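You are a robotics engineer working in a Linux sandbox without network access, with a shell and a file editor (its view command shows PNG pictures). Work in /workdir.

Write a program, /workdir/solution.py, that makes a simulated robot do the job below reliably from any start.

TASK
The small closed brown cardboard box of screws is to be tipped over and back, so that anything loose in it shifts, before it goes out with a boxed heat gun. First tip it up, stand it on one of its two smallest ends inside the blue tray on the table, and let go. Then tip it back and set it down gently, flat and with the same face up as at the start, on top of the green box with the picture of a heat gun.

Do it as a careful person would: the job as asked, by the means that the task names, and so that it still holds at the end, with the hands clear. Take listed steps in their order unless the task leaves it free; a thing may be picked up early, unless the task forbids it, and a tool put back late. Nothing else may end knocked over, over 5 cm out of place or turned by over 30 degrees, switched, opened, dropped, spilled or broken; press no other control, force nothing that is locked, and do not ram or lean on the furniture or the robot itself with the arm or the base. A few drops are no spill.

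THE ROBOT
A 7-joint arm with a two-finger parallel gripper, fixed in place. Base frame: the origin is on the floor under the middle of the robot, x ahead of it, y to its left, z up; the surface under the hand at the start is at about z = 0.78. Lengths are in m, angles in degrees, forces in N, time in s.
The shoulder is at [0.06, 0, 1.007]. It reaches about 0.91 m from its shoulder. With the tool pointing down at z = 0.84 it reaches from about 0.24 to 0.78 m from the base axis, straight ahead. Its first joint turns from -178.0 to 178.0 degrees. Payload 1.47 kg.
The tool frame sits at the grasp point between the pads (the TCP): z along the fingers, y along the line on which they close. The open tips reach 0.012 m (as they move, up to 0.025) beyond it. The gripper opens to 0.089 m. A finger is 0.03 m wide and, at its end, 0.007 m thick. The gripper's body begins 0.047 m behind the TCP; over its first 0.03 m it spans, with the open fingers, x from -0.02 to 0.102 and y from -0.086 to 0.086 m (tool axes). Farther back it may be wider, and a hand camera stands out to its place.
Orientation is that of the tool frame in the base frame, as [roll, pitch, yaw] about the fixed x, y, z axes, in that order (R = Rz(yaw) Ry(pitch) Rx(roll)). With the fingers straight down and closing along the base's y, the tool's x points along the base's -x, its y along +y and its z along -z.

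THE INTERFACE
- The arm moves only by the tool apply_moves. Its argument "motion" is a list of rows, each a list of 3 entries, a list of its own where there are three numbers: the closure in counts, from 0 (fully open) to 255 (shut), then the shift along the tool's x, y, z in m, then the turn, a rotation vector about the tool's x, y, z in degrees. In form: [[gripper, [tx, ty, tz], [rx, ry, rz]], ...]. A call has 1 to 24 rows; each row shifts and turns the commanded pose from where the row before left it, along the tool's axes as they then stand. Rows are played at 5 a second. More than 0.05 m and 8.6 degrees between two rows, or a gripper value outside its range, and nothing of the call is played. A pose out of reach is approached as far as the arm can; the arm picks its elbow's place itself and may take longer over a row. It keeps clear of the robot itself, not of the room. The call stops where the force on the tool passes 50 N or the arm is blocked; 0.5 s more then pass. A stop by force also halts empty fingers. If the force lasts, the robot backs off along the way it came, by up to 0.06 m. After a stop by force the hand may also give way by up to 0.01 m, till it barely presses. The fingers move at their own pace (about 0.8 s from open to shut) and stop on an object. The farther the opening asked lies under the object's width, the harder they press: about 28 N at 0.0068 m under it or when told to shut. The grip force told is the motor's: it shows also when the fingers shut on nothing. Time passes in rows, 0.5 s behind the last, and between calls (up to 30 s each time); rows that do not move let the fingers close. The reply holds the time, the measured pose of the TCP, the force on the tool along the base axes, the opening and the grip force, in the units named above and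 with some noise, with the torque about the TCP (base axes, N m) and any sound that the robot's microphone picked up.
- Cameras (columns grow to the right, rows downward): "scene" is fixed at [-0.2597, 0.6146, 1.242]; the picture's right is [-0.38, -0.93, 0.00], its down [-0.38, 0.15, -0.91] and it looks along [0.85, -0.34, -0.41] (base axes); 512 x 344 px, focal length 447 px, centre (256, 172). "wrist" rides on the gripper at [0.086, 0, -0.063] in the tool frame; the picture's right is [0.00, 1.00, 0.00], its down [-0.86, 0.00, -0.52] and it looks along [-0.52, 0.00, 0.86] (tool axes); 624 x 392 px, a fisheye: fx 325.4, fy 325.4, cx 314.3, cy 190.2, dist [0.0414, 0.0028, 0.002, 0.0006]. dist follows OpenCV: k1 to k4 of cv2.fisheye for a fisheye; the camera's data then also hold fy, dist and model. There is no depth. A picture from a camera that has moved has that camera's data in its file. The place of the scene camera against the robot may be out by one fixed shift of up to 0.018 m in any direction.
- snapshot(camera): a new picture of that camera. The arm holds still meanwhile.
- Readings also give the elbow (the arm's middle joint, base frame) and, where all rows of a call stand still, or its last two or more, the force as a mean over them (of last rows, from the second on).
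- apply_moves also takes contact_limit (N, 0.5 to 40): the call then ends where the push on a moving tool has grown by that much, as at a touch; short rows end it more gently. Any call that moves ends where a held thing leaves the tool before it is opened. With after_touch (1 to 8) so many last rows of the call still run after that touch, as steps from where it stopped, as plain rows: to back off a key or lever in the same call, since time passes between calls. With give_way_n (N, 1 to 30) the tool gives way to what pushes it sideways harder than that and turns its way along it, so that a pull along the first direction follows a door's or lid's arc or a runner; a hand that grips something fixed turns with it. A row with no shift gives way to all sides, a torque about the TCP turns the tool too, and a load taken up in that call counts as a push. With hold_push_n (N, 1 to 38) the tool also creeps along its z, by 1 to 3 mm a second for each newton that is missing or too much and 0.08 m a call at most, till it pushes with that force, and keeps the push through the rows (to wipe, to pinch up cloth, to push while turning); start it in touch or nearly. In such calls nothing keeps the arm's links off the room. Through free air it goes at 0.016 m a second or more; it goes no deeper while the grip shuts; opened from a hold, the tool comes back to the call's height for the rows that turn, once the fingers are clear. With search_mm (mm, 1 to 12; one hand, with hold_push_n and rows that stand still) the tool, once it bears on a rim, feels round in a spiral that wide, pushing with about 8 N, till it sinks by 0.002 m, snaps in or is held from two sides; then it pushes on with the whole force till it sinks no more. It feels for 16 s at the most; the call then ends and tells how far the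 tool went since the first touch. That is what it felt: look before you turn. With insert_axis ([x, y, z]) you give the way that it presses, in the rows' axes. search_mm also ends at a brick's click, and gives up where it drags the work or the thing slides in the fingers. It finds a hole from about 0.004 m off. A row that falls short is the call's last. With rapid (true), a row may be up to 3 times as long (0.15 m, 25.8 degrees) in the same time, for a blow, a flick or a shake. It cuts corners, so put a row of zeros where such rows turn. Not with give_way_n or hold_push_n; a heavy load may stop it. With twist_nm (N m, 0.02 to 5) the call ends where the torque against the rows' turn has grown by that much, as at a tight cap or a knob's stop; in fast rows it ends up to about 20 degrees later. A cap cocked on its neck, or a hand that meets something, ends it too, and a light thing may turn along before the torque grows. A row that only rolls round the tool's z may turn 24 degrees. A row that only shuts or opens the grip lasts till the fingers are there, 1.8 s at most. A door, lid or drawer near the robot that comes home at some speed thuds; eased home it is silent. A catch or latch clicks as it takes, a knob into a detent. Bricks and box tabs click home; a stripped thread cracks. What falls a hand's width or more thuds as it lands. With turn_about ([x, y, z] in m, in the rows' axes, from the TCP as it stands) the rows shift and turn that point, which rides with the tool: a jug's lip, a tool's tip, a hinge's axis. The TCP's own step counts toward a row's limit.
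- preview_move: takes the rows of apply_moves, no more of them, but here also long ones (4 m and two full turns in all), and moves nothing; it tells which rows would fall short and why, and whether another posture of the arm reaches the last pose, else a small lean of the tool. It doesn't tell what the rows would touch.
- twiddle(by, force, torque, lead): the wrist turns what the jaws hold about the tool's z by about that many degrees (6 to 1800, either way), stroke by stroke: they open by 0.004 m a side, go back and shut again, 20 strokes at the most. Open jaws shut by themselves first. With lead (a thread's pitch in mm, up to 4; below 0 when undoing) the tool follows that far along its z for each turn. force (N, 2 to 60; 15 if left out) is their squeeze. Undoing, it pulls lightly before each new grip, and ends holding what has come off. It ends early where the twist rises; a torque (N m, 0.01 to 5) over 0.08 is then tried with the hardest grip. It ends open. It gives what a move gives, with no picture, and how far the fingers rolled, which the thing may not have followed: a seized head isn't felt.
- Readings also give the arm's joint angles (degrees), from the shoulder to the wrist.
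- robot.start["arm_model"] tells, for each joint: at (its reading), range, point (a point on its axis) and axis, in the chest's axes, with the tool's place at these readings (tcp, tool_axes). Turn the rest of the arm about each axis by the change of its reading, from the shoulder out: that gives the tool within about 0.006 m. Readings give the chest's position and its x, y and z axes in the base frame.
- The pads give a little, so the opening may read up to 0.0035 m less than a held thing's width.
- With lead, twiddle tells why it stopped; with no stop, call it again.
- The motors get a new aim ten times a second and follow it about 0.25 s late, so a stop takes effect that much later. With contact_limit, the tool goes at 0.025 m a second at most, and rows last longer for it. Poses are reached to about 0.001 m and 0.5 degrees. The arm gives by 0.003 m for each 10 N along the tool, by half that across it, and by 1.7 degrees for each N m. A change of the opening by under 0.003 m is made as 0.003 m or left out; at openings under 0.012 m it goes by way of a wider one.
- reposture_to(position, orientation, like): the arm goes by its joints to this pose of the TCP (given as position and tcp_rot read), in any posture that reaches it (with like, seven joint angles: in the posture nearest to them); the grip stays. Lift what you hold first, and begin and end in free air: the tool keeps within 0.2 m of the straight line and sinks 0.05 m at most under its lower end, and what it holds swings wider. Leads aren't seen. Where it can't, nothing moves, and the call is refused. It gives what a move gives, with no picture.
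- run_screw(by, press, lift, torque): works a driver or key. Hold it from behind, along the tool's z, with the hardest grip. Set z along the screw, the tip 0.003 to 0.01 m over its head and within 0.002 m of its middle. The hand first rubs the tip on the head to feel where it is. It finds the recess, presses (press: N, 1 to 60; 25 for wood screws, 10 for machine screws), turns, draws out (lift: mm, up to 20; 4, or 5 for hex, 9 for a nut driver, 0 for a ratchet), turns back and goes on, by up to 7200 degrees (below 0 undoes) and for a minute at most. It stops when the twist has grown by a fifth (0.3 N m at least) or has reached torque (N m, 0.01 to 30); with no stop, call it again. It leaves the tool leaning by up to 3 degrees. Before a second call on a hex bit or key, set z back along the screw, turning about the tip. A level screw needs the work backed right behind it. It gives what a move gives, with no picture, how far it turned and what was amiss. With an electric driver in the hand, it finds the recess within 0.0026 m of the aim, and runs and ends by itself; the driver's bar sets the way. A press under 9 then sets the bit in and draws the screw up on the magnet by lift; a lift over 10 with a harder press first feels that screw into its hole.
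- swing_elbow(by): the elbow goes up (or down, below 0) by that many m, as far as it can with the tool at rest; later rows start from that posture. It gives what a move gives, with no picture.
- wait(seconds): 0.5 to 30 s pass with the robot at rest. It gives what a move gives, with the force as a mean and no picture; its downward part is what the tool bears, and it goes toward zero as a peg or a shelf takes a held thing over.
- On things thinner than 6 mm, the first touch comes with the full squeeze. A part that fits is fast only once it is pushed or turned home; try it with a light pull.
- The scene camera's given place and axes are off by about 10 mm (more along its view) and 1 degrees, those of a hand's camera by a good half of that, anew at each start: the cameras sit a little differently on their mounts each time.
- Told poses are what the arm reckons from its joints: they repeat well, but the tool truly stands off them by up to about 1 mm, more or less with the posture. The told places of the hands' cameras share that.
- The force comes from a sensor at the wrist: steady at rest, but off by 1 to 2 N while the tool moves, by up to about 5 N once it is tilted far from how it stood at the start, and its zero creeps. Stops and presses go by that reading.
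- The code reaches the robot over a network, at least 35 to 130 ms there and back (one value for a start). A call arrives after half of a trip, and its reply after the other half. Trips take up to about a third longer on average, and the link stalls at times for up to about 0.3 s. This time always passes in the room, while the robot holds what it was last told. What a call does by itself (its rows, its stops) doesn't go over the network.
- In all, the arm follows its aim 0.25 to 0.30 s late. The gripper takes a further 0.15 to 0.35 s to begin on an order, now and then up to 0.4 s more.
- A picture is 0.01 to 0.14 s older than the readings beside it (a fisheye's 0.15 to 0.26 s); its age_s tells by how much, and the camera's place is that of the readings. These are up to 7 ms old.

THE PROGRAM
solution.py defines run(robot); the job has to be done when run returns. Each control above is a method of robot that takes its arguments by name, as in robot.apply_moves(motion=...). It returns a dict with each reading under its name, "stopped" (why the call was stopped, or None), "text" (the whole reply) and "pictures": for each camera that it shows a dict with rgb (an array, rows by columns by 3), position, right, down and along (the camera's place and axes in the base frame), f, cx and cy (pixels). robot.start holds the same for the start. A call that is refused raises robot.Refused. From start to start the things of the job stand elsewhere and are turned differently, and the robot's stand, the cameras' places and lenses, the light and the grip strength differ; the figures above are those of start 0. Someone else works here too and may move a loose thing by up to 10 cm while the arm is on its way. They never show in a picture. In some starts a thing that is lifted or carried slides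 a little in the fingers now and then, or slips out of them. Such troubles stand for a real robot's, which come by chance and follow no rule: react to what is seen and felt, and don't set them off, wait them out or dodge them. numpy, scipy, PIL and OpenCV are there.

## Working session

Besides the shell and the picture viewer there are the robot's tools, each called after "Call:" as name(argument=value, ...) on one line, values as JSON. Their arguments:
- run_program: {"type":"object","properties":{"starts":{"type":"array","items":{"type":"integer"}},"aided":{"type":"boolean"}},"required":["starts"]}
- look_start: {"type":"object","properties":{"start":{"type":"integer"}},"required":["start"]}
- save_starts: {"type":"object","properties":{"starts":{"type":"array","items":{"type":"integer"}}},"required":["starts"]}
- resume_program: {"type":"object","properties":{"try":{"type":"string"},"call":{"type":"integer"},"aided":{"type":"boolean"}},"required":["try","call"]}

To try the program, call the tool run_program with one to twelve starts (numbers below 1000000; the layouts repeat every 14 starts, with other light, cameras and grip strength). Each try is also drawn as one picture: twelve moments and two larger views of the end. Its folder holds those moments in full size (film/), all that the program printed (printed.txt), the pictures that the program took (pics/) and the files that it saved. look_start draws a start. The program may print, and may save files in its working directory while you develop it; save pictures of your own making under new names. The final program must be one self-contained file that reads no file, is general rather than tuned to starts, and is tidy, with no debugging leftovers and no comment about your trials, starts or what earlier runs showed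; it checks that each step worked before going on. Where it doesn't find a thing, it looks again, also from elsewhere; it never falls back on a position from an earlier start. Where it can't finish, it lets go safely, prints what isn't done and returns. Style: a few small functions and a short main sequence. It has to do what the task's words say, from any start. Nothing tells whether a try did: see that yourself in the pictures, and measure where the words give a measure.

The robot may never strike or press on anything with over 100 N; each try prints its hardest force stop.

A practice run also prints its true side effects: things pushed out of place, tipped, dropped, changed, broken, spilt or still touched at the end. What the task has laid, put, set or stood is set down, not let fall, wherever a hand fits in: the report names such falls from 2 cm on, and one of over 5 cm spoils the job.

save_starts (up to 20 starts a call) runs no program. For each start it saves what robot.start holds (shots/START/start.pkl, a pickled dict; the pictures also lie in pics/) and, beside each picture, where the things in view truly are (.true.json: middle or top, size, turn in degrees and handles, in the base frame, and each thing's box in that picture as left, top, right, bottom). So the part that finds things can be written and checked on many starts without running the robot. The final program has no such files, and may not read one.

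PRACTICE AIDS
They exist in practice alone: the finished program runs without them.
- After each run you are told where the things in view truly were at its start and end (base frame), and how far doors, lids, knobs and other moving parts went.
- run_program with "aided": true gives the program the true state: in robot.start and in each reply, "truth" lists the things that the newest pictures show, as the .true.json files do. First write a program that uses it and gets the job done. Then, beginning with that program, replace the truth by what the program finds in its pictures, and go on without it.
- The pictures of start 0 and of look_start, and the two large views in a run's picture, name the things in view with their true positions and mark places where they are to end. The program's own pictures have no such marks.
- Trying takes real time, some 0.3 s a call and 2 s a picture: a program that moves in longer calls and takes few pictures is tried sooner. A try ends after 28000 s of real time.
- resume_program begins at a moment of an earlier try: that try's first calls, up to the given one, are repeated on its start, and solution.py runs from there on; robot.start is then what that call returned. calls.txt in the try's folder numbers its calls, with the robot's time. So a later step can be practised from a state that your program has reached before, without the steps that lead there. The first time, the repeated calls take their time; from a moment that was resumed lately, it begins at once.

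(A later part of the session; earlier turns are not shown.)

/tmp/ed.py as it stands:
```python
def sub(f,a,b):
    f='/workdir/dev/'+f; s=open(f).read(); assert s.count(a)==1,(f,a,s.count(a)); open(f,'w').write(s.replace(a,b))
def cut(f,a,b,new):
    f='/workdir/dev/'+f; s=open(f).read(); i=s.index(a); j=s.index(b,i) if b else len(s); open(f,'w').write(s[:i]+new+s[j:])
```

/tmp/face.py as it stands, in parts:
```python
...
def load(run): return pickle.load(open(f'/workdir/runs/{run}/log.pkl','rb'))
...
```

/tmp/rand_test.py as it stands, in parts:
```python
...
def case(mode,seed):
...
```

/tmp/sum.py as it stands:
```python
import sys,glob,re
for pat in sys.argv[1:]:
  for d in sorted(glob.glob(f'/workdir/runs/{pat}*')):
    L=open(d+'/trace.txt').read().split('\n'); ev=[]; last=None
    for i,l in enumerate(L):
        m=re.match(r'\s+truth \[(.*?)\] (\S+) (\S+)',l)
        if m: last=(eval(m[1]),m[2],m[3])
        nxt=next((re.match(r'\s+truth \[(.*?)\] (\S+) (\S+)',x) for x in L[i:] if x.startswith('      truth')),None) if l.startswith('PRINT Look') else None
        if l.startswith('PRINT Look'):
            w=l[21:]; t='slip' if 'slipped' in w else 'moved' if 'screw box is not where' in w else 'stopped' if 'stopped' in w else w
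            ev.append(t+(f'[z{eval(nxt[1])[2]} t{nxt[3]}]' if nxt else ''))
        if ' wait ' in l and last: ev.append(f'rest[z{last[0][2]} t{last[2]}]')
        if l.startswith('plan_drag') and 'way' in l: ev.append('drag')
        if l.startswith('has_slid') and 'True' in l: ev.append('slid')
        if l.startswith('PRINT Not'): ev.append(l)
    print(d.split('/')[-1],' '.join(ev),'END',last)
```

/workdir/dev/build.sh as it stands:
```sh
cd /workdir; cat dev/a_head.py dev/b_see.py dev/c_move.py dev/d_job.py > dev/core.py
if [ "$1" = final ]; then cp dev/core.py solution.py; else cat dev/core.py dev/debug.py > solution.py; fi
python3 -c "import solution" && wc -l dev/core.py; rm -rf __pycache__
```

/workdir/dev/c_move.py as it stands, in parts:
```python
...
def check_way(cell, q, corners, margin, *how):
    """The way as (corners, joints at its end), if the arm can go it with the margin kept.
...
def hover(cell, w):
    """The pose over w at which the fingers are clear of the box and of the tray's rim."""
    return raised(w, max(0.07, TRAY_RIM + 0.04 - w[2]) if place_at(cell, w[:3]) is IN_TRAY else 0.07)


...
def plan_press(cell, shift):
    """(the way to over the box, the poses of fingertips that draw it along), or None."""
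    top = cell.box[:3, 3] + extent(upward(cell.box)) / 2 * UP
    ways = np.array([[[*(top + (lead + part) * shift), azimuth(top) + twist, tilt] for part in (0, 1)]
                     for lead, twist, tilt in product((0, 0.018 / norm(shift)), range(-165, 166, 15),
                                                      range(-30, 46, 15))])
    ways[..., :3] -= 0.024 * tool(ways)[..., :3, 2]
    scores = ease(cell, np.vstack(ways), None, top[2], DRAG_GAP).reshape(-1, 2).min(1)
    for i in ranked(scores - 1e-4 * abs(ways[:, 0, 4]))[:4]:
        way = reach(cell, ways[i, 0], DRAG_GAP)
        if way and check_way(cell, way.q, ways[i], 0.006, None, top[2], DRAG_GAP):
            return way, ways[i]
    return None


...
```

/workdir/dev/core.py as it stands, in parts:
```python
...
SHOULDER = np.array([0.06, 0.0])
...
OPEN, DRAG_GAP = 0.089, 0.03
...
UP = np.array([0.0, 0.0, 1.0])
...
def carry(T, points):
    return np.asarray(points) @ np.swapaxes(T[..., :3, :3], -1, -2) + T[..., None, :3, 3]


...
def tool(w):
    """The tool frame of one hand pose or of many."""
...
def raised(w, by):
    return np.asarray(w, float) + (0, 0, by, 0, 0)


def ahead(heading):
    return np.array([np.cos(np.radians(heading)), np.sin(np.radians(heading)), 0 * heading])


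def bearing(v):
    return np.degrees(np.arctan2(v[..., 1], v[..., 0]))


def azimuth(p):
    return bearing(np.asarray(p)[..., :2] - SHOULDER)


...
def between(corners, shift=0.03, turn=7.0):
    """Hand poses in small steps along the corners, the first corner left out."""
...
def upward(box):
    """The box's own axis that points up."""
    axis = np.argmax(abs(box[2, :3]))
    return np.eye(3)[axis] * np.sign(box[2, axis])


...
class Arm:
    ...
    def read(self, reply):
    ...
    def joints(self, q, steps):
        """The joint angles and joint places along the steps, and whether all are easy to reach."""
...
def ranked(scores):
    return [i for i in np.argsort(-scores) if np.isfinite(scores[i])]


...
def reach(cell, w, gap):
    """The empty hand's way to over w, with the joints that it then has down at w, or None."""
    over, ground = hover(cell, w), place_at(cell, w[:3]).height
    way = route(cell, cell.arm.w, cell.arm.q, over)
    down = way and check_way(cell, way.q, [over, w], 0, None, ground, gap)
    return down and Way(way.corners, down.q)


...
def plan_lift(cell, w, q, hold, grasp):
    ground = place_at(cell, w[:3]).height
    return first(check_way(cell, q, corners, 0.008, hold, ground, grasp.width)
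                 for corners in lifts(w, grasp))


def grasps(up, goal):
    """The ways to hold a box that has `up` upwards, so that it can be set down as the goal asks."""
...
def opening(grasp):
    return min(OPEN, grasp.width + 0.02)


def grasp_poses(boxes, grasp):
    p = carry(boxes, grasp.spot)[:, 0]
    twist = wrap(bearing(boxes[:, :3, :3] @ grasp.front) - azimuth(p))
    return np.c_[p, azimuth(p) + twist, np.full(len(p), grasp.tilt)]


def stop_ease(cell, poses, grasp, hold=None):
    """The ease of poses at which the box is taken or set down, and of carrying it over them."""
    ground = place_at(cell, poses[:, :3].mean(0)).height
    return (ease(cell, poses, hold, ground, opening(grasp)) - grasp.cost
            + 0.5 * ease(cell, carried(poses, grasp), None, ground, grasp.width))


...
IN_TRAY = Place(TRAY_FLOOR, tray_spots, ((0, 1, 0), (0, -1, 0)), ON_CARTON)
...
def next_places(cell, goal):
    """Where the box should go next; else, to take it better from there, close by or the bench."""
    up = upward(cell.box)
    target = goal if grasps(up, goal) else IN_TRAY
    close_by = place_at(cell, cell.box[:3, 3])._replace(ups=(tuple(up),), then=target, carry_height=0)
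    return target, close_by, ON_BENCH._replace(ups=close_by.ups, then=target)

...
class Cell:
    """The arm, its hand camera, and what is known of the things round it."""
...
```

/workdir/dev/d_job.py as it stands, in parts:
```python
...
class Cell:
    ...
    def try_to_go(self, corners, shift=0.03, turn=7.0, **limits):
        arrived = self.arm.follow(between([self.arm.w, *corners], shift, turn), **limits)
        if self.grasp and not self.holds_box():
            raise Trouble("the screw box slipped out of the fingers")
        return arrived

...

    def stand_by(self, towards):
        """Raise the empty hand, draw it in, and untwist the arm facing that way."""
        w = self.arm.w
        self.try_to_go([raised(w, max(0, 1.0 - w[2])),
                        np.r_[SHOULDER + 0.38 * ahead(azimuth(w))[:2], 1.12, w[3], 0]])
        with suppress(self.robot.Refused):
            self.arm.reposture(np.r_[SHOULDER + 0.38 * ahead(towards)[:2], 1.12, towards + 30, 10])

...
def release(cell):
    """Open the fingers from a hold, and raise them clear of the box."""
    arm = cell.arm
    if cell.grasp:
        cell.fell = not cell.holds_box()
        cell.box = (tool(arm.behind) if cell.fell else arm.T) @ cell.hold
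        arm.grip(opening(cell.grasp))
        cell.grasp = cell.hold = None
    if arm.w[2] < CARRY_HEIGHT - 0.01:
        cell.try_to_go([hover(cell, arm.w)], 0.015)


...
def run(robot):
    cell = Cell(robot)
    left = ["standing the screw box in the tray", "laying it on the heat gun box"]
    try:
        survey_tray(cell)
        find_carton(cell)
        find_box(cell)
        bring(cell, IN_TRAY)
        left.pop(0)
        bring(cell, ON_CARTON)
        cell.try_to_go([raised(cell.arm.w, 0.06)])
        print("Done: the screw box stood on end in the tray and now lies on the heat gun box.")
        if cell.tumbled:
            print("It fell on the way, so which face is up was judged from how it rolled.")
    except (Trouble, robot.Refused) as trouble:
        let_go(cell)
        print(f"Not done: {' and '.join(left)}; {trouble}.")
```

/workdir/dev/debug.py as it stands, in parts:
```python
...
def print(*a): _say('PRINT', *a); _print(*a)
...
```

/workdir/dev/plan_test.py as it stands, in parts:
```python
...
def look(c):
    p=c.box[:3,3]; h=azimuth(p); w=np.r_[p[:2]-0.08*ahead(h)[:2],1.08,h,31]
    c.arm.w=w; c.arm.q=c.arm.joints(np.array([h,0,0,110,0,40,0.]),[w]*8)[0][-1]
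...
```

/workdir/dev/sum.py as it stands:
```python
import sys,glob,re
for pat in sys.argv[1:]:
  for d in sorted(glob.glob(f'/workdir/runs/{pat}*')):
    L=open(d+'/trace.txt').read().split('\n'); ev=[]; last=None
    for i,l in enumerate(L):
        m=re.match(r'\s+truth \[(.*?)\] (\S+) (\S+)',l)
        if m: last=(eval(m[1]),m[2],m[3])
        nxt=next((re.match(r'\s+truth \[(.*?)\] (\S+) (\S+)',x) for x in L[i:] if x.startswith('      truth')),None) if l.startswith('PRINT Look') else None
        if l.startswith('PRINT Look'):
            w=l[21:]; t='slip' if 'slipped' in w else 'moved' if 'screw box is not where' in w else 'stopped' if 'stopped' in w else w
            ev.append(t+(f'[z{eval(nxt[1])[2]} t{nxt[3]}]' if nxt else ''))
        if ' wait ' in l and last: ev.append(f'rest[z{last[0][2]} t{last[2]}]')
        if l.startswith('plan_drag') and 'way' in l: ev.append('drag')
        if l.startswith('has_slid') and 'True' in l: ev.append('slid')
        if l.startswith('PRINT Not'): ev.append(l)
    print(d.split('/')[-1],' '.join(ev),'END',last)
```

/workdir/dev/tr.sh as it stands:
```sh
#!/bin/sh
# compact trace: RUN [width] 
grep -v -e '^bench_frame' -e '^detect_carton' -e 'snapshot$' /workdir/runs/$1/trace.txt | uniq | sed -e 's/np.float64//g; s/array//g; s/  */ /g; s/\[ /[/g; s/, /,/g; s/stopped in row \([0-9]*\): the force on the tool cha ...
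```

```bash
cd /workdir/dev; sh tr.sh 026_start151 170 | sed -n '/^plan_drag/,/^plan_transfer.*G(/p' | head -70
```

```text
plan_drag (bench_spots/0.00) -> (way,[[0.1897 0.7191 0.8382 78.8471 15. ]
 [0.1597 0.771 0.8382 78.8471 15. ]]) 1.0s
 #28 6 60.1 [0.1849,0.6314,1.0803] [180.0,-31.0,79.0]  0.0303 0.1 
 #29 10 62.7 [0.1892,0.7204,0.9084] [180.0,-15.4,79.1]  0.0303 0.1 
 truth [0.202,0.711,0.797] -137.0 0 in tool [-0.036 0.014 0.106]
track  -> T([0.2016 0.7092 0.7975] rv[0. 0. 43.2]) proof 0.97 0.1s
 #31 4 5 66.2 [0.1898,0.7182,0.855] [180.0,-15.0,78.8]  0.0303 0.2 
 #32 20 3 69.0 [0.1901,0.7194,0.8424] [180.0,-14.9,78.8]  0.0303 0.0 TOUCH 11
 truth [0.202,0.712,0.797] -137.0 0 in tool [-0.016 0.013 0.043]
 #33 10 71.6 [0.1607,0.7718,0.8422] [180.0,-15.0,78.8]  0.0303 0.3 
 truth [0.175,0.758,0.797] -137.0 0 in tool [-0.022 0.017 0.041]
 #34 7 73.0 [0.1605,0.7709,0.8887] [180.0,-14.9,78.8]  0.0303 0.1 ['out of reach,approached as far as the arm can: row 4 (row 4: the arm is stretched; short by 0.007 m an
 #35 6 75.4 [0.1606,0.7709,0.889] [180.0,-14.9,78.8]  0.0885 0.0 
search TROUBLE the screw box was not found
PRINT Looking again: the screw box was not found.
 #36 7 77.2 [0.1607,0.7684,0.903] [179.9,-14.9,78.8]  0.0888 0.0 ['out of reach,approached as far as the arm can: row 2 (row 2: the arm is stretched; short by 0.015 m and
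let_go () -> None 0.0s
 #37 20 78.7 [0.1601,0.7671,0.9137] [180.0,-15.0,78.8]  0.0885 0.0 ['out of reach,approached as far as the arm can: row 1 (row 1: the arm is stretched; short by 0.012 m a
 #38 repos 0 82.1 [0.2089,0.3498,1.1203] [179.9,-10.0,96.8]  0.0888 0.1 
 #39 8 84.3 [0.2322,0.4016,1.0803] [-179.9,-31.0,66.9]  0.0885 0.0 
 truth [0.175,0.758,0.797] -137.0 0 in tool [0.116 -0.192 0.4 ]
search (blue tray) -> (T([0.2632 0.475 0.84 ] rv[0. 0. -50.4]),.) 0.5s
 #41 11 87.6 [0.4592,0.2632,1.0796] [-179.8,-30.8,33.4]  0.0885 0.0 
 truth [0.175,0.758,0.797] -137.0 0 in tool [-0.115 -0.569 0.263]
search (heat gun box) -> (T([0.5272 0.3049 0.82 ] rv[0. 0. -136.]),.) 0.4s
 #43 20 92.8 [0.1613,0.6835,1.0782] [179.9,-31.0,81.5]  0.0888 0.1 
 truth [0.175,0.758,0.797] -137.0 0 in tool [-0.08 0.002 0.28 ]
search  -> (T([0.1737 0.7557 0.7975] rv[0. 0. 43.3]),.) 0.8s
name_faces () -> T([0.1737 0.7557 0.7975] rv[0. 0. 43.3]) last T([0.1722 0.7617 0.7973] rv[0.1 -0.1 43.2]) fell False 0.0s
plan_transfer (tray_spots/0.96) -> None 0.0s
plan_transfer (bench_spots/0.00) -> (G(front[0. 1. 0.] tilt 22.5 carry 22.5 up[0. 0. 1.] w0.07),way) 4.2s
```

```bash
cd /workdir/dev; export OMP_NUM_THREADS=1; timeout 280 python3 rand_test.py mover 0 70 | tail -8; python3 - <<'E'
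from ed import *
sub('c_move.py','''        if way and check_way(cell, way.q, ways[i], 0.006, None, top[2], DRAG_GAP):
''','''        corners = [*ways[i], hover(cell, ways[i, 1])]
        if way and check_way(cell, way.q, corners, 0.006, None, top[2], DRAG_GAP):
''')
sub('d_job.py','''    def stand_by(self, towards):
        """Raise the empty hand, draw it in, and untwist the arm facing that way."""
        w = self.arm.w
        self.try_to_go([raised(w, max(0, 1.0 - w[2])),
                        np.r_[SHOULDER + 0.38 * ahead(azimuth(w))[:2], 1.12, w[3], 0]])
''','''    def rise(self, z):
        """Raise the empty hand to that height; where the arm is too short, draw it in as well."""
        for inwards in (0, 0.35):
            w = self.arm.w
            slope = np.r_[UP - inwards * ahead(azimuth(w)), 0, 0]
            if w[2] >= z or self.try_to_go([w + (z - w[2]) * slope], 0.015):
                return

    def stand_by(self, towards):
        """Raise the empty hand, draw it in, and untwist the arm facing that way."""
        self.rise(1.0)
        w = self.arm.w
        self.try_to_go([np.r_[SHOULDER + 0.38 * ahead(azimuth(w))[:2], 1.12, w[3], 0]])
''')
sub('d_job.py','''        cell.try_to_go([hover(cell, arm.w)], 0.015)
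''','''        cell.rise(hover(cell, arm.w)[2])
''')
sub('d_job.py','''        cell.try_to_go([raised(cell.arm.w, 0.06)])
''','''        cell.rise(cell.arm.w[2] + 0.06)
''')
E
sh build.sh; timeout 280 python3 rand_test.py mover 0 70 | tail -8
```

```text
43 False up [0. 0. 1.] [-0.29 -0.07 -0.04] 2 1s 
mover {'TT': 49, 'DRTT': 2, 'RTT': 17, '!': 1, 'DTT': 1}
1120 dev/core.py
43 False up [0. 0. 1.] [-0.29 -0.07 -0.04] 2 1s 
mover {'TT': 49, 'DRTT': 2, 'RTT': 17, '!': 1, 'DTT': 1}
```

```bash
cd /workdir/dev; grep -n "def rise" -A16 d_job.py; grep -n "cell.rise\|corners = \[\*ways" d_job.py c_move.py; sh build.sh; ls /workdir/runs | tail -3
```

```text
55:    def rise(self, z):
56-        """Raise the empty hand to that height; where the arm is too short, draw it in as well."""
57-        for inwards in (0, 0.35):
58-            w = self.arm.w
59-            slope = np.r_[UP - inwards * ahead(azimuth(w)), 0, 0]
60-            if w[2] >= z or self.try_to_go([w + (z - w[2]) * slope], 0.015):
61-                return
62-
63-    def stand_by(self, towards):
64-        """Raise the empty hand, draw it in, and untwist the arm facing that way."""
65-        self.rise(1.0)
66-        w = self.arm.w
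67-        self.try_to_go([np.r_[SHOULDER + 0.38 * ahead(azimuth(w))[:2], 1.12, w[3], 0]])
68-        with suppress(self.robot.Refused):
69-            self.arm.reposture(np.r_[SHOULDER + 0.38 * ahead(towards)[:2], 1.12, towards + 30, 10])
70-
71-    def look_down(self, p, twist=0.0):
d_job.py:332:        cell.rise(hover(cell, arm.w)[2])
d_job.py:429:        cell.rise(cell.arm.w[2] + 0.06)
c_move.py:295:        corners = [*ways[i], hover(cell, ways[i, 1])]
1120 dev/core.py
026_start159
026_start160
026_start161
```

```bash
cd /workdir/dev; export OMP_NUM_THREADS=1; timeout 560 python3 rand_test.py mover 100 150 | tail -12
```

```text
141 True up [0. 0. 1.] [-0.27 -0.05 -0.04] 2 5s D(0.04 +30) D(0.02 +30) D(0.02 +15) R(+22>+23 d0.09 z0.84 tw+7>-27 f25)
mover {'TT': 111, 'RTT': 27, 'DRTT': 4, 'DDDRTT': 1, 'DTT': 7}
```

```bash
cd /workdir/dev; export OMP_NUM_THREADS=1; python3 - <<'E'
import sys; sys.argv=['x','mover','0','0']
from rand_test import *
c,goals=case('mover',43); look(c)
print(c.box[:3,3],bearing(c.box[:3,0]),'r',norm(c.box[:2,3]-SHOULDER),'bench',carry(inv(c.bench[0]),c.box[:3,3]))
for goal in next_places(c,IN_TRAY):
    ch=grasps(upward(c.box),goal); ps=[grasp_poses(c.box[None],g) for g in ch]
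    sc=np.hstack([stop_ease(c,w,g) for w,g in zip(ps,ch)])
    print(goal.spots.__name__,len(ch),np.isfinite(sc).sum())
    for i in ranked(sc)[:6]:
        w,g=ps[i][0],ch[i]; way=reach(c,w,opening(g)); hold=inv(tool(w))@c.box
        lift=way and plan_lift(c,w,way.q,hold,g)
        print('  ',w,round(sc[i],4),bool(way),bool(lift), c.arm.joints(c.arm.q,between([c.arm.w,hover(c,w),w]))[0][-1].round())
E
```

```text
[0.451 0.563 0.797] -22.79822478754698 r 0.6849812715548723 bench [[0.157 0.079 0.797]]
tray_spots 20 0
bench_spots 34 10
   [ 0.451  0.563  0.807 67.202 22.5  ] 0.0318 False False [ 51.  40.   4.  96.   7.  23. -19.]
   [ 0.451  0.563  0.806 67.202 15.   ] 0.0288 False False [ 53.  43.   2.  87.   3.  35. -16.]
   [ 0.451  0.563  0.808 67.202 30.   ] 0.0273 False False [ 48.  39.   8. 102.  12.  10. -26.]
   [ 0.451  0.563  0.808 67.202 37.5  ] 0.0051 False False [ 41.  40.  17. 107.  18.  -2. -35.]
   [ 0.451  0.563  0.805 67.202  7.5  ] 0.0031 False False [ 54.  47.   1.  77.   1.  49. -13.]
   [   0.451    0.563    0.806 -112.798  -15.   ] 0.0026 False False [ 66.  44. -14.  87.  21.  37. 154.]
bench_spots 34 3
   [   0.451    0.563    0.808 -112.798  -30.   ] -0.0055 False False [ 62.  39.  -6. 100.  38.  14. 136.]
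   [   0.451    0.563    0.807 -112.798  -22.5  ] -0.0065 False False [ 65.  41. -12.  95.  28.  25. 147.]
   [   0.451    0.563    0.808 -112.798  -37.5  ] -0.0119 False False [ 54.  39.   6. 103.  55.   3. 116.]
```

Call:
run_program(starts=[151,162,163,164,165,166,167,168,169,170,171,172], aided=true)

```text
start 151: the program ran to its end; ended at 136 s after 65 calls; force stops 0; side effects: none; picture: runs/027_start151/film.png
truly, at the start (base frame, m): small screw box middle [0.125, 0.695, 0.797], turned -135.0 degrees; parts tray top [0.265, 0.477, 0.784], turned -51.0 degrees; sample heat gun box middle [0.528, 0.306, 0.82], turned -135.0 degrees; parts tray middle [0.74, 0.094, 0.84], turned -43.0 degrees; parts tray middle [0.265, 0.477, 0.84], turned -51.0 degrees
truly, at the end (base frame, m): small screw box middle [0.528, 0.307, 0.877], turned 93.0 degrees; sample heat gun box middle [0.528, 0.306, 0.82], turned -135.0 degrees; parts tray middle [0.265, 0.477, 0.84], turned -51.0 degrees; parts tray middle [0.74, 0.094, 0.84], turned -43.0 degrees
truly, parts that move: heat gun switch slides from 0 (shut) to 16 (open) mm: 0 at the start, 0 to 0 on the way, 0 at the end
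Done: the screw box stood on end in the tray and now lies on the heat gun box.

start 162: the program ran to its end; ended at 142 s after 65 calls; force stops 0; side effects: none; picture: runs/027_start162/film.png
truly, at the start (base frame, m): small screw box middle [0.144, 0.499, 0.797], turned -71.0 degrees; parts tray top [0.416, 0.327, 0.784], turned -39.0 degrees; sample heat gun box middle [0.562, 0.067, 0.82], turned -135.0 degrees; parts tray middle [0.416, 0.327, 0.84], turned -39.0 degrees
truly, at the end (base frame, m): small screw box middle [0.563, 0.069, 0.877], turned 98.0 degrees; parts tray top [0.416, 0.327, 0.784], turned -39.0 degrees; sample heat gun box middle [0.562, 0.067, 0.82], turned -135.0 degrees; parts tray middle [0.416, 0.327, 0.84], turned -39.0 degrees; parts tray middle [0.774, -0.145, 0.84], turned -43.0 degrees
truly, parts that move: heat gun switch slides from 0 (shut) to 16 (open) mm: 0 at the start, 0 to 0 on the way, 0 at the end
Looking again: the screw box slipped out of the fingers.
Done: the screw box stood on end in the tray and now lies on the heat gun box.
It fell on the way, so which face is up was judged from how it rolled.

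start 163: the program ran to its end; ended at 107 s after 49 calls; force stops 0; side effects: none; picture: runs/027_start163/film.png
truly, at the start (base frame, m): small screw box middle [0.228, 0.438, 0.797], turned -137.0 degrees; parts tray top [0.543, 0.34, 0.784], turned -39.0 degrees; sample heat gun box middle [0.692, 0.072, 0.82], turned -135.0 degrees; parts tray middle [0.543, 0.34, 0.84], turned -39.0 degrees
truly, at the end (base frame, m): small screw box middle [0.683, 0.065, 0.877], turned -113.0 degrees; sample heat gun box middle [0.692, 0.072, 0.82], turned -135.0 degrees; parts tray middle [0.543, 0.34, 0.84], turned -39.0 degrees; parts tray middle [0.904, -0.14, 0.84], turned -43.0 degrees
Done: the screw box stood on end in the tray and now lies on the heat gun box.

start 164: the program ran to its end; ended at 106 s after 51 calls; force stops 0; side effects: none; picture: runs/027_start164/film.png
truly, at the start (base frame, m): small screw box middle [0.38, 0.548, 0.797], turned 73.0 degrees; parts tray top [0.433, 0.248, 0.784], turned -137.0 degrees; sample heat gun box middle [0.693, 0.035, 0.82], turned 48.0 degrees; parts tray middle [0.433, 0.248, 0.84], turned -137.0 degrees
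truly, at the end (base frame, m): small screw box middle [0.69, 0.036, 0.877], turned 63.0 degrees; sample heat gun box middle [0.693, 0.035, 0.82], turned 48.0 degrees; parts tray middle [0.433, 0.248, 0.84], turned -136.0 degrees; parts tray middle [0.921, -0.158, 0.84], turned -43.0 degrees
Done: the screw box stood on end in the tray and now lies on the heat gun box.

start 165: the program ran to its end; ended at 136 s after 65 calls; force stops 0; side effects: none; picture: runs/027_start165/film.png
truly, at the start (base frame, m): small screw box middle [0.125, 0.695, 0.797], turned -135.0 degrees; parts tray top [0.265, 0.477, 0.784], turned -51.0 degrees; sample heat gun box middle [0.528, 0.306, 0.82], turned -135.0 degrees; parts tray middle [0.74, 0.094, 0.84], turned -43.0 degrees; parts tray middle [0.265, 0.477, 0.84], turned -51.0 degrees
truly, at the end (base frame, m): small screw box middle [0.531, 0.31, 0.877], turned 93.0 degrees; sample heat gun box middle [0.528, 0.306, 0.82], turned -135.0 degrees; parts tray middle [0.265, 0.477, 0.84], turned -51.0 degrees; parts tray middle [0.74, 0.094, 0.84], turned -43.0 degrees
truly, parts that move: heat gun switch slides from 0 (shut) to 16 (open) mm: 0 at the start, 0 to 0 on the way, 0 at the end
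Done: the screw box stood on end in the tray and now lies on the heat gun box.

start 166: the program ran to its end; ended at 259 s after 122 calls; force stops 0; side effects: none; picture: runs/027_start166/film.png
truly, at the start (base frame, m): small screw box middle [0.239, 0.615, 0.797], turned 57.0 degrees; parts tray top [0.392, 0.443, 0.784], turned -44.0 degrees; sample heat gun box middle [0.578, 0.177, 0.82], turned 44.0 degrees; parts tray middle [0.392, 0.443, 0.84], turned -44.0 degrees
truly, at the end (base frame, m): small screw box middle [0.578, 0.177, 0.877], turned -101.0 degrees; sample heat gun box middle [0.578, 0.177, 0.82], turned 44.0 degrees; parts tray middle [0.392, 0.443, 0.84], turned -44.0 degrees; parts tray middle [0.816, 0.019, 0.84], turned -43.0 degrees
truly, parts that move: heat gun switch slides from 0 (shut) to 16 (open) mm: 0 at the start, 0 to 0 on the way, 0 at the end
Looking again: the screw box slipped out of the fingers.
Looking again: the screw box slipped out of the fingers.
Done: the screw box stood on end in the tray and now lies on the heat gun box.
It fell on the way, so which face is up was judged from how it rolled.

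start 167: the program ran to its end; ended at 112 s after 52 calls; force stops 0; side effects: none; picture: runs/027_start167/film.png
truly, at the start (base frame, m): small screw box middle [0.196, 0.554, 0.797], turned -66.0 degrees; parts tray top [0.341, 0.371, 0.784], turned -151.0 degrees; sample heat gun box middle [0.568, 0.196, 0.82], turned -135.0 degrees; parts tray middle [0.341, 0.371, 0.84], turned -151.0 degrees
truly, at the end (base frame, m): small screw box middle [0.566, 0.193, 0.877], turned -114.0 degrees; sample heat gun box middle [0.568, 0.196, 0.82], turned -135.0 degrees; parts tray middle [0.341, 0.371, 0.84], turned -151.0 degrees; parts tray middle [0.78, -0.016, 0.84], turned -43.0 degrees
truly, parts that move: heat gun switch slides from 0 (shut) to 16 (open) mm: 0 at the start, 0 to 0 on the way, 0 at the end
Done: the screw box stood on end in the tray and now lies on the heat gun box.

start 168: the program ran to its end; ended at 227 s after 105 calls; force stops 0; side effects: none; picture: runs/027_start168/film.png
truly, at the start (base frame, m): small screw box middle [0.291, 0.565, 0.797], turned 61.0 degrees; sample heat gun box middle [0.66, 0.123, 0.82], turned 56.0 degrees; parts tray middle [0.868, -0.104, 0.84], turned -43.0 degrees
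truly, at the end (base frame, m): small screw box middle [0.66, 0.124, 0.877], turned 57.0 degrees; sample heat gun box middle [0.66, 0.123, 0.82], turned 56.0 degrees; parts tray middle [0.455, 0.348, 0.84], turned -152.0 degrees; parts tray middle [0.868, -0.104, 0.84], turned -43.0 degrees
truly, parts that move: heat gun switch slides from 0 (shut) to 16 (open) mm: 0 at the start, 0 to 0 on the way, 0 at the end
Looking again: the screw box slipped out of the fingers.
Looking again: the screw box slipped out of the fingers.
Done: the screw box stood on end in the tray and now lies on the heat gun box.
It fell on the way, so which face is up was judged from how it rolled.

start 169: the program ran to its end; ended at 176 s after 81 calls; force stops 0; side effects: none; picture: runs/027_start169/film.png
truly, at the start (base frame, m): small screw box middle [0.378, 0.542, 0.797], turned 6.0 degrees; parts tray top [0.47, 0.264, 0.784], turned -99.0 degrees; sample heat gun box middle [0.75, 0.014, 0.82], turned -135.0 degrees; parts tray middle [0.47, 0.264, 0.84], turned -99.0 degrees
truly, at the end (base frame, m): small screw box middle [0.753, 0.015, 0.877], turned -59.0 degrees; sample heat gun box middle [0.75, 0.014, 0.82], turned -135.0 degrees; parts tray middle [0.962, -0.198, 0.84], turned -43.0 degrees; parts tray middle [0.47, 0.264, 0.84], turned -99.0 degrees
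Looking again: the screw box is not where it was.
Done: the screw box stood on end in the tray and now lies on the heat gun box.

start 170: the program ran to its end; ended at 102 s after 49 calls; force stops 0; side effects: none; picture: runs/027_start170/film.png
truly, at the start (base frame, m): small screw box middle [0.211, 0.414, 0.797], turned -77.0 degrees; parts tray top [0.442, 0.203, 0.784], turned 60.0 degrees; sample heat gun box middle [0.605, -0.011, 0.82], turned 42.0 degrees; parts tray middle [0.442, 0.203, 0.84], turned 60.0 degrees
truly, at the end (base frame, m): small screw box middle [0.607, -0.012, 0.877], turned -166.0 degrees; sample heat gun box middle [0.605, -0.011, 0.82], turned 42.0 degrees; parts tray middle [0.442, 0.203, 0.84], turned 60.0 degrees; parts tray middle [0.879, -0.186, 0.84], turned -43.0 degrees
Done: the screw box stood on end in the tray and now lies on the heat gun box.

start 171: the program ran to its end; ended at 107 s after 49 calls; force stops 0; side effects: none; picture: runs/027_start171/film.png
truly, at the start (base frame, m): small screw box middle [0.246, 0.533, 0.797], turned 57.0 degrees; parts tray top [0.481, 0.39, 0.784], turned 22.0 degrees; sample heat gun box middle [0.695, 0.2, 0.82], turned -135.0 degrees; parts tray middle [0.481, 0.39, 0.84], turned 22.0 degrees
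truly, at the end (base frame, m): small screw box middle [0.697, 0.203, 0.877], turned 78.0 degrees; sample heat gun box middle [0.695, 0.2, 0.82], turned -135.0 degrees; parts tray middle [0.481, 0.39, 0.84], turned 22.0 degrees; parts tray middle [0.907, -0.012, 0.84], turned -43.0 degrees; heat gun switch middle [0.973, 0.472, 0.816], slid to 0.0 (shut 0.0, open 0.016)
truly, parts that move: heat gun switch slides from 0 (shut) to 16 (open) mm: 0 at the start, 0 to 0 on the way, 0 at the end
Done: the screw box stood on end in the tray and now lies on the heat gun box.

start 172: the program ran to its end; ended at 100 s after 47 calls; force stops 0; side effects: none; picture: runs/027_start172/film.png
truly, at the start (base frame, m): small screw box middle [0.133, 0.561, 0.797], turned -37.0 degrees; parts tray top [0.327, 0.463, 0.784], turned -129.0 degrees; sample heat gun box middle [0.549, 0.215, 0.82], turned -135.0 degrees; parts tray middle [0.327, 0.463, 0.84], turned -129.0 degrees
truly, at the end (base frame, m): small screw box middle [0.55, 0.217, 0.877], turned -96.0 degrees; sample heat gun box middle [0.549, 0.215, 0.82], turned -135.0 degrees; parts tray middle [0.327, 0.463, 0.84], turned -129.0 degrees; parts tray middle [0.761, 0.003, 0.84], turned -43.0 degrees
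truly, parts that move: heat gun switch slides from 0 (shut) to 16 (open) mm: 0 at the start, 0 to 0 on the way, 0 at the end
Done: the screw box stood on end in the tray and now lies on the heat gun box.
```

```bash
cd /workdir/dev; python3 sum.py 027; grep -c -e "out of reach" -e REFUSED -e blocked /workdir/runs/027*/trace.txt | tr '\n' ' '
```

```text
027_start151 rest[z0.797 t0] rest[z0.834 t90] rest[z0.877 t0] END ((0.528, 0.307, 0.877), '93.0', '0')
027_start162 rest[z0.834 t90] slip[z0.801 t0] rest[z0.877 t0] END ((0.563, 0.069, 0.877), '98.0', '0')
027_start163 rest[z0.834 t90] rest[z0.877 t0] END ((0.683, 0.065, 0.877), '-113.0', '0')
027_start164 rest[z0.834 t90] rest[z0.877 t0] END ((0.69, 0.036, 0.877), '63.0', '0')
027_start165 rest[z0.797 t0] rest[z0.834 t90] rest[z0.877 t0] END ((0.531, 0.31, 0.877), '93.0', '0')
027_start166 rest[z0.797 t0] slip[z0.797 t0] slid slip[z0.801 t0] rest[z0.801 t0] rest[z0.834 t90] rest[z0.877 t0] END ((0.578, 0.177, 0.877), '-101.0', '0')
027_start167 rest[z0.834 t90] rest[z0.877 t0] END ((0.566, 0.193, 0.877), '-114.0', '0')
027_start168 slip[z0.801 t0] slip[z0.801 t0] rest[z0.801 t0] rest[z0.834 t90] rest[z0.877 t0] END ((0.66, 0.124, 0.877), '57.0', '0')
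027_start169 moved[z0.797 t0] rest[z0.797 t0] rest[z0.834 t90] rest[z0.877 t0] END ((0.753, 0.015, 0.877), '-59.0', '0')
027_start170 rest[z0.834 t90] rest[z0.877 t0] END ((0.607, -0.012, 0.877), '-166.0', '0')
027_start171 rest[z0.834 t90] rest[z0.877 t0] END ((0.697, 0.203, 0.877), '78.0', '0')
027_start172 rest[z0.834 t90] rest[z0.877 t0] END ((0.55, 0.217, 0.877), '-96.0', '0')
/workdir/runs/027_start151/trace.txt:0 /workdir/runs/027_start162/trace.txt:0 /workdir/runs/027_start163/trace.txt:0 /workdir/runs/027_start164/trace.txt:0 /workdir/runs/027_start165/trace.txt:0 /workdir/runs/027_start166/trace.txt:0 /workdir/runs/027_start167/trace.txt:0 /workdir/runs/027_start168/trace.txt:0 /workdir/runs/027_start169/trace.txt:0 /workdir/runs/027_start170/trace.txt:0 /workdir/runs/027_start171/trace.txt:0 /workdir/runs/027_start172/trace.txt:0 
```

```bash
cd /workdir; python3 - <<'E'
import pickle, numpy as np
L=pickle.load(open('runs/026_start151/log.pkl','rb'))
m={k:np.array(v).tolist() for k,v in L[0][2]['arm_model'].items()}
open('solution.py','w').write(open('dev/core.py').read()+f'''

def run(robot):
    robot.start.setdefault("arm_model", {m!r})
    cell = Cell(robot)
    cell.arm.closure = 169
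    cell.rise(cell.arm.w[2] + 0.07)
    print("after rise", cell.arm.w.round(3))
    cell.rise(1.0)
    print("after rise to 1.0", cell.arm.w.round(3))
    cell.stand_by(67)
    print("after stand_by", cell.arm.w.round(3))
''')
E
```

```text
(no output)
```

Call:
resume_program(try="026_start151", call=33, aided=true)

```text
start 151: the program ran to its end; ended at 84 s after 7 calls; force stops 0; side effects: none; picture: runs/028_start151/film.png
truly, at the start (base frame, m): small screw box middle [0.125, 0.695, 0.797], turned -135.0 degrees; parts tray top [0.265, 0.477, 0.784], turned -51.0 degrees; sample heat gun box middle [0.528, 0.306, 0.82], turned -135.0 degrees; parts tray middle [0.74, 0.094, 0.84], turned -43.0 degrees; parts tray middle [0.265, 0.477, 0.84], turned -51.0 degrees
truly, at the end (base frame, m): small screw box middle [0.175, 0.758, 0.797], turned -137.0 degrees; parts tray top [0.265, 0.477, 0.784], turned -51.0 degrees; sample heat gun box middle [0.528, 0.306, 0.82], turned -135.0 degrees; parts tray middle [0.265, 0.477, 0.84], turned -51.0 degrees
after rise [ 0.159  0.762  0.913 78.8   15.   ]
after rise to 1.0 [ 0.156  0.741  1.    78.8   15.   ]
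after stand_by [ 0.208  0.35   1.12  96.8   10.   ]
```

```bash
cd /workdir; sh dev/build.sh final; grep -n -i -E "truth|open\(|pickle|debug|trial|seed|start [0-9]|earlier|TODO" solution.py; echo ---; grep -n "#" solution.py | cut -c1-170; echo ---; sed -n '/^def recover/,$p' solution.py; md5sum solution.py
```

```text
1120 dev/core.py
---
22:SIZE = np.array([0.07, 0.10, 0.035])  # the screw box; its z is the face that starts on top
24:SQUEEZE = 0.0055  # the opening asked lies this far under the width: more would dent the cardboard
29:# A shape is a list of blocks (middle, size); `leeway` is that of x, y, yaw and z in a fit.
38:# The heat gun box's lid in mm: surroundings, green field, lettering, the gun and its handle.
44:LID_STEP, PIXEL = 0.005, 1 / 325  # metres, radians
45:HINTED, SURE = 0.36, 0.55  # how well a fit must agree with the picture
52:# ---------------------------------------------------------------- geometry
130:# ---------------------------------------------------------------- seeing
151:        self.clear = np.zeros(self.rgb.shape[:2], bool)  # the pixels that the hand leaves free
153:        self.on_tray = np.zeros_like(self.clear)  # where the tray is the background
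167:        if colour == "brown":  # the tray's shade takes the colour out of cardboard
333:# ---------------------------------------------------------------- moving
342:        self.w = self.behind = np.zeros(5)  # the hand's pose, and that shortly before a stop
409:                     and q[3] > 38 and q[5] > 8)  # neither elbow nor wrist is stretched straight
415:# ---------------------------------------------------------------- planning
664:# `front` (to the heading), `spot` (the TCP) and `up` (at the goal) are in the box's frame.
666:# `ups` are the box's axes that may point up there; `then` is where it is to go afterwards.
686:# ---------------------------------------------------------------- the workplace
694:        self.mishaps = []  # hand poses at which the arm was stopped or found no way on
696:        self.grasp = self.hold = None  # while the box is held: how, and its pose in the tool's frame
697:        self.fell = self.tumbled = False  # whether the box has just fallen, and whether it ever has
698:        self.doubted = False  # whether a goal has already been looked for anew
705:        if self.bench:  # shelves and posts rise beyond the bench's far edge
920:        if np.prod((np.array([eye, box]) - middle)[:, np.argmin(size)]) < 0:  # a wall between them
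953:# ---------------------------------------------------------------- handling
972:    if place_at(cell, w[:3]) is not IN_TRAY:  # deep in the tray it is too dark for a last look
---
def recover(cell):
    """After a step that failed, free the hand and find everything anew."""
    if cell.holds_box() or not cell.grasp:
        cell.mishaps.append(cell.arm.w)
    let_go(cell)
    cell.stand_by(azimuth(cell.tray[:3, 3]))
    find_tray(cell)
    find_carton(cell)
    find_box(cell)


def bring(cell, goal):
    """Work until the box has been set down at the goal and is seen to rest there as asked."""
    for _ in range(25):
        try:
            if (advance(cell, goal) and place_at(cell, cell.box[:3, 3]) is goal
                    and tuple(upward(cell.box)) in goal.ups):
                return
        except Trouble as trouble:
            print(f"Looking again: {trouble}.")
            recover(cell)
    raise Trouble("too many tries went wrong")


def run(robot):
    cell = Cell(robot)
    left = ["standing the screw box in the tray", "laying it on the heat gun box"]
    try:
        survey_tray(cell)
        find_carton(cell)
        find_box(cell)
        bring(cell, IN_TRAY)
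        left.pop(0)
        bring(cell, ON_CARTON)
        cell.rise(cell.arm.w[2] + 0.06)
        print("Done: the screw box stood on end in the tray and now lies on the heat gun box.")
        if cell.tumbled:
            print("It fell on the way, so which face is up was judged from how it rolled.")
    except (Trouble, robot.Refused) as trouble:
        let_go(cell)
        print(f"Not done: {' and '.join(left)}; {trouble}.")
8d104e99ba76cbbec8087568f1ccfdde  solution.py
```

Call:
run_program(starts=[200,201,202,203,204,205,206,207,208,209,210,211], aided=false)

```text
start 200: the program ran to its end; ended at 161 s after 81 calls; force stops 0; side effects: none; picture: runs/029_start200/film.png
truly, at the start (base frame, m): small screw box middle [0.133, 0.561, 0.797], turned -37.0 degrees; parts tray top [0.327, 0.463, 0.784], turned -129.0 degrees; sample heat gun box middle [0.549, 0.215, 0.82], turned -135.0 degrees; parts tray middle [0.327, 0.463, 0.84], turned -129.0 degrees
truly, at the end (base frame, m): small screw box middle [0.549, 0.219, 0.877], turned -96.0 degrees; sample heat gun box middle [0.549, 0.215, 0.82], turned -135.0 degrees; parts tray middle [0.327, 0.463, 0.84], turned -129.0 degrees; parts tray middle [0.761, 0.003, 0.84], turned -43.0 degrees
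truly, parts that move: heat gun switch slides from 0 (shut) to 16 (open) mm: 0 at the start, 0 to 0 on the way, 0 at the end
Looking again: the screw box slipped out of the fingers.
Looking again: the screw box slipped out of the fingers.
Done: the screw box stood on end in the tray and now lies on the heat gun box.
It fell on the way, so which face is up was judged from how it rolled.

start 201: the program ran to its end; ended at 188 s after 86 calls; force stops 0; side effects: none; picture: runs/029_start201/film.png
truly, at the start (base frame, m): small screw box middle [0.207, 0.47, 0.797], turned 178.0 degrees; parts tray top [0.395, 0.26, 0.784], turned -97.0 degrees; sample heat gun box middle [0.675, -0.009, 0.82], turned -140.0 degrees; parts tray middle [0.395, 0.26, 0.84], turned -97.0 degrees
truly, at the end (base frame, m): small screw box middle [0.672, -0.008, 0.877], turned -136.0 degrees; sample heat gun box middle [0.675, -0.009, 0.82], turned -140.0 degrees; parts tray middle [0.892, -0.199, 0.84], turned -43.0 degrees; parts tray middle [0.395, 0.26, 0.84], turned -97.0 degrees
truly, parts that move: heat gun switch slides from 0 (shut) to 16 (open) mm: 0 at the start, 0 to 0 on the way, 0 at the end
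Looking again: the screw box is not where it was.
Looking again: the fingers got no hold by which to lift the screw box.
Done: the screw box stood on end in the tray and now lies on the heat gun box.

start 202: the program ran to its end; ended at 180 s after 84 calls; force stops 0; side effects: none; picture: runs/029_start202/film.png
truly, at the start (base frame, m): small screw box middle [0.126, 0.694, 0.797], turned -135.0 degrees; sample heat gun box middle [0.529, 0.306, 0.82], turned -135.0 degrees; parts tray middle [0.352, 0.547, 0.84], turned -61.0 degrees
truly, at the end (base frame, m): small screw box middle [0.518, 0.317, 0.877], turned 153.0 degrees; parts tray top [0.352, 0.547, 0.784], turned -61.0 degrees; sample heat gun box middle [0.529, 0.306, 0.82], turned -135.0 degrees; parts tray middle [0.352, 0.547, 0.84], turned -61.0 degrees; parts tray middle [0.741, 0.093, 0.84], turned -43.0 degrees
truly, parts that move: heat gun switch slides from 0 (shut) to 16 (open) mm: 0 at the start, 0 to 0 on the way, 0 at the end
Done: the screw box stood on end in the tray and now lies on the heat gun box.

start 203: the program ran to its end; ended at 258 s after 124 calls; force stops 0; side effects: none; picture: runs/029_start203/film.png
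truly, at the start (base frame, m): small screw box middle [0.088, 0.591, 0.797], turned -135.0 degrees; parts tray top [0.228, 0.414, 0.784], turned -107.0 degrees; sample heat gun box middle [0.491, 0.202, 0.82], turned -135.0 degrees; parts tray middle [0.703, -0.01, 0.84], turned -43.0 degrees
truly, at the end (base frame, m): small screw box middle [0.491, 0.201, 0.877], turned 70.0 degrees; sample heat gun box middle [0.491, 0.202, 0.82], turned -135.0 degrees; parts tray middle [0.228, 0.414, 0.84], turned -107.0 degrees; parts tray middle [0.703, -0.01, 0.84], turned -43.0 degrees
truly, parts that move: heat gun switch slides from 0 (shut) to 16 (open) mm: 0 at the start, 0 to 0 on the way, 0 at the end
Looking again: the screw box is not where it was.
Looking again: the screw box slipped out of the fingers.
Looking again: the screw box slipped out of the fingers.
Done: the screw box stood on end in the tray and now lies on the heat gun box.
It fell on the way, so which face is up was judged from how it rolled.

start 204: the program ran to its end; ended at 100 s after 46 calls; force stops 0; side effects: none; picture: runs/029_start204/film.png
truly, at the start (base frame, m): small screw box middle [0.144, 0.499, 0.797], turned -71.0 degrees; parts tray top [0.416, 0.327, 0.784], turned -39.0 degrees; sample heat gun box middle [0.562, 0.067, 0.82], turned -135.0 degrees; parts tray middle [0.416, 0.327, 0.84], turned -39.0 degrees
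truly, at the end (base frame, m): small screw box middle [0.557, 0.043, 0.877], turned -112.0 degrees; sample heat gun box middle [0.562, 0.067, 0.82], turned -135.0 degrees; parts tray middle [0.416, 0.327, 0.84], turned -39.0 degrees; parts tray middle [0.774, -0.145, 0.84], turned -43.0 degrees
truly, parts that move: heat gun switch slides from 0 (shut) to 16 (open) mm: 0 at the start, 0 to 0 on the way, 0 at the end
Done: the screw box stood on end in the tray and now lies on the heat gun box.

start 205: the program ran to its end; ended at 295 s after 137 calls; force stops 0; side effects: none; picture: runs/029_start205/film.png
truly, at the start (base frame, m): small screw box middle [0.228, 0.438, 0.797], turned -137.0 degrees; sample heat gun box middle [0.692, 0.072, 0.82], turned -135.0 degrees
truly, at the end (base frame, m): small screw box middle [0.694, 0.076, 0.877], turned 127.0 degrees; parts tray top [0.543, 0.34, 0.784], turned -39.0 degrees; sample heat gun box middle [0.692, 0.072, 0.82], turned -135.0 degrees; parts tray middle [0.904, -0.14, 0.84], turned -43.0 degrees; parts tray middle [0.543, 0.34, 0.84], turned -39.0 degrees
truly, parts that move: heat gun switch slides from 0 (shut) to 16 (open) mm: 0 at the start, 0 to 0 on the way, 0 at the end
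Looking again: the screw box slipped out of the fingers.
Looking again: the screw box slipped out of the fingers.
Looking again: the screw box slipped out of the fingers.
Done: the screw box stood on end in the tray and now lies on the heat gun box.
It fell on the way, so which face is up was judged from how it rolled.

start 206: the program ran to its end; ended at 103 s after 51 calls; force stops 0; side effects: none; picture: runs/029_start206/film.png
truly, at the start (base frame, m): small screw box middle [0.38, 0.548, 0.797], turned 73.0 degrees; parts tray top [0.433, 0.248, 0.784], turned -136.0 degrees; sample heat gun box middle [0.693, 0.035, 0.82], turned 48.0 degrees; parts tray middle [0.433, 0.248, 0.84], turned -136.0 degrees
truly, at the end (base frame, m): small screw box middle [0.693, 0.035, 0.877], turned 63.0 degrees; sample heat gun box middle [0.693, 0.035, 0.82], turned 48.0 degrees; parts tray middle [0.433, 0.248, 0.84], turned -136.0 degrees; parts tray middle [0.921, -0.158, 0.84], turned -43.0 degrees
Done: the screw box stood on end in the tray and now lies on the heat gun box.

start 207: the program ran to its end; ended at 201 s after 96 calls; force stops 0; side effects: none; picture: runs/029_start207/film.png
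truly, at the start (base frame, m): small screw box middle [0.125, 0.695, 0.797], turned -135.0 degrees; parts tray top [0.265, 0.477, 0.784], turned -51.0 degrees; sample heat gun box middle [0.528, 0.306, 0.82], turned -135.0 degrees; parts tray middle [0.265, 0.477, 0.84], turned -51.0 degrees; parts tray middle [0.74, 0.094, 0.84], turned -43.0 degrees
truly, at the end (base frame, m): small screw box middle [0.53, 0.312, 0.877], turned -56.0 degrees; parts tray top [0.265, 0.477, 0.784], turned -51.0 degrees; sample heat gun box middle [0.528, 0.306, 0.82], turned -135.0 degrees; parts tray middle [0.74, 0.094, 0.84], turned -43.0 degrees; parts tray middle [0.265, 0.477, 0.84], turned -51.0 degrees
truly, parts that move: heat gun switch slides from 0 (shut) to 16 (open) mm: 0 at the start, 0 to 0 on the way, 0 at the end
Looking again: the arm was stopped on its way.
Looking again: the screw box slipped out of the fingers.
Done: the screw box stood on end in the tray and now lies on the heat gun box.
It fell on the way, so which face is up was judged from how it rolled.

start 208: the program ran to its end; ended at 145 s after 66 calls; force stops 0; side effects: none; picture: runs/029_start208/film.png
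truly, at the start (base frame, m): small screw box middle [0.239, 0.615, 0.797], turned 57.0 degrees; parts tray top [0.392, 0.443, 0.784], turned -44.0 degrees; sample heat gun box middle [0.578, 0.177, 0.82], turned 44.0 degrees; parts tray middle [0.392, 0.443, 0.84], turned -44.0 degrees
truly, at the end (base frame, m): small screw box middle [0.553, 0.173, 0.877], turned 79.0 degrees; sample heat gun box middle [0.578, 0.177, 0.82], turned 44.0 degrees; parts tray middle [0.392, 0.443, 0.84], turned -44.0 degrees; parts tray middle [0.816, 0.019, 0.84], turned -43.0 degrees
truly, parts that move: heat gun switch slides from 0 (shut) to 16 (open) mm: 0 at the start, 0 to 0 on the way, 0 at the end
Done: the screw box stood on end in the tray and now lies on the heat gun box.

start 209: the program ran to its end; ended at 288 s after 141 calls; force stops 0; side effects: none; picture: runs/029_start209/film.png
truly, at the start (base frame, m): small screw box middle [0.196, 0.554, 0.797], turned -66.0 degrees; parts tray top [0.341, 0.371, 0.784], turned -151.0 degrees; sample heat gun box middle [0.568, 0.196, 0.82], turned -135.0 degrees; parts tray middle [0.341, 0.371, 0.84], turned -151.0 degrees
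truly, at the end (base frame, m): small screw box middle [0.569, 0.198, 0.877], turned -69.0 degrees; sample heat gun box middle [0.568, 0.196, 0.82], turned -135.0 degrees; parts tray middle [0.341, 0.371, 0.84], turned -151.0 degrees; parts tray middle [0.78, -0.016, 0.84], turned -43.0 degrees
truly, parts that move: heat gun switch slides from 0 (shut) to 16 (open) mm: 0 at the start, 0 to 0 on the way, 0 at the end
Looking again: the screw box slipped out of the fingers.
Looking again: the screw box slipped out of the fingers.
Looking again: the screw box slipped out of the fingers.
Looking again: the screw box slipped out of the fingers.
Done: the screw box stood on end in the tray and now lies on the heat gun box.
It fell on the way, so which face is up was judged from how it rolled.

start 210: the program ran to its end; ended at 102 s after 49 calls; force stops 0; side effects: none; picture: runs/029_start210/film.png
truly, at the start (base frame, m): small screw box middle [0.291, 0.565, 0.797], turned 61.0 degrees; parts tray top [0.455, 0.348, 0.784], turned -152.0 degrees; sample heat gun box middle [0.66, 0.123, 0.82], turned 56.0 degrees; parts tray middle [0.455, 0.348, 0.84], turned -152.0 degrees
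truly, at the end (base frame, m): small screw box middle [0.661, 0.125, 0.877], turned -48.0 degrees; sample heat gun box middle [0.66, 0.123, 0.82], turned 56.0 degrees; parts tray middle [0.455, 0.348, 0.84], turned -152.0 degrees; parts tray middle [0.868, -0.104, 0.84], turned -43.0 degrees
Done: the screw box stood on end in the tray and now lies on the heat gun box.

start 211: the program ran to its end; ended at 133 s after 63 calls; force stops 0; side effects: none; picture: runs/029_start211/film.png
truly, at the start (base frame, m): small screw box middle [0.378, 0.542, 0.797], turned 6.0 degrees; sample heat gun box middle [0.75, 0.014, 0.82], turned -135.0 degrees; parts tray middle [0.47, 0.264, 0.84], turned -99.0 degrees
truly, at the end (base frame, m): small screw box middle [0.749, 0.017, 0.877], turned -59.0 degrees; sample heat gun box middle [0.75, 0.014, 0.82], turned -135.0 degrees; parts tray middle [0.962, -0.198, 0.84], turned -43.0 degrees; parts tray middle [0.47, 0.264, 0.84], turned -99.0 degrees
Looking again: the screw box is not where it was.
Done: the screw box stood on end in the tray and now lies on the heat gun box.
```

```bash
cd /workdir; cp solution.py dev/final.py; ls runs/029_start207 runs/029_start207/film; ls runs/029_start207/pics | head -6; for s in 200 201 202 203 204 205 206 207 208 209 210 211; do echo -n "$s: last "; tail -1 runs/029_start$s/calls.txt | tr '\n' ' '; echo -n " waits: "; grep wait runs/029_start$s/calls.txt | cut -d' ' -f1 | tr '\n' ' '; echo; done; grep -v -E "^[0-9]+ [0-9.]+ s (apply_moves|snapshot|wait|reposture_to)$" runs/029_start207/calls.txt | head
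```

```text
runs/029_start207:
calls.txt
film
film.png
pics
printed.txt
solution.py

runs/029_start207/film:
00_0s.png
01_18s.png
02_28s.png
03_47s.png
04_63s.png
05_81s.png
06_92s.png
07_113s.png
08_128s.png
09_154s.png
10_175s.png
11_201s.png
000_scene.json
000_scene.png
000_wrist.json
000_wrist.png
005_wrist.json
005_wrist.png
200: last 81 161.1 s apply_moves  waits: 63 79 
201: last 86 187.6 s apply_moves  waits: 66 84 
202: last 84 180.1 s apply_moves  waits: 47 65 82 
203: last 124 258.3 s apply_moves  waits: 88 105 122 
204: last 46 99.7 s apply_moves  waits: 28 44 
205: last 137 294.9 s apply_moves  waits: 51 85 119 135 
206: last 51 102.7 s apply_moves  waits: 32 49 
207: last 96 201.3 s apply_moves  waits: 43 62 94 
208: last 66 145.0 s apply_moves  waits: 27 47 64 
209: last 141 288.1 s apply_moves  waits: 52 104 139 
210: last 49 102.1 s apply_moves  waits: 30 47 
211: last 63 132.5 s apply_moves  waits: 44 61 
```

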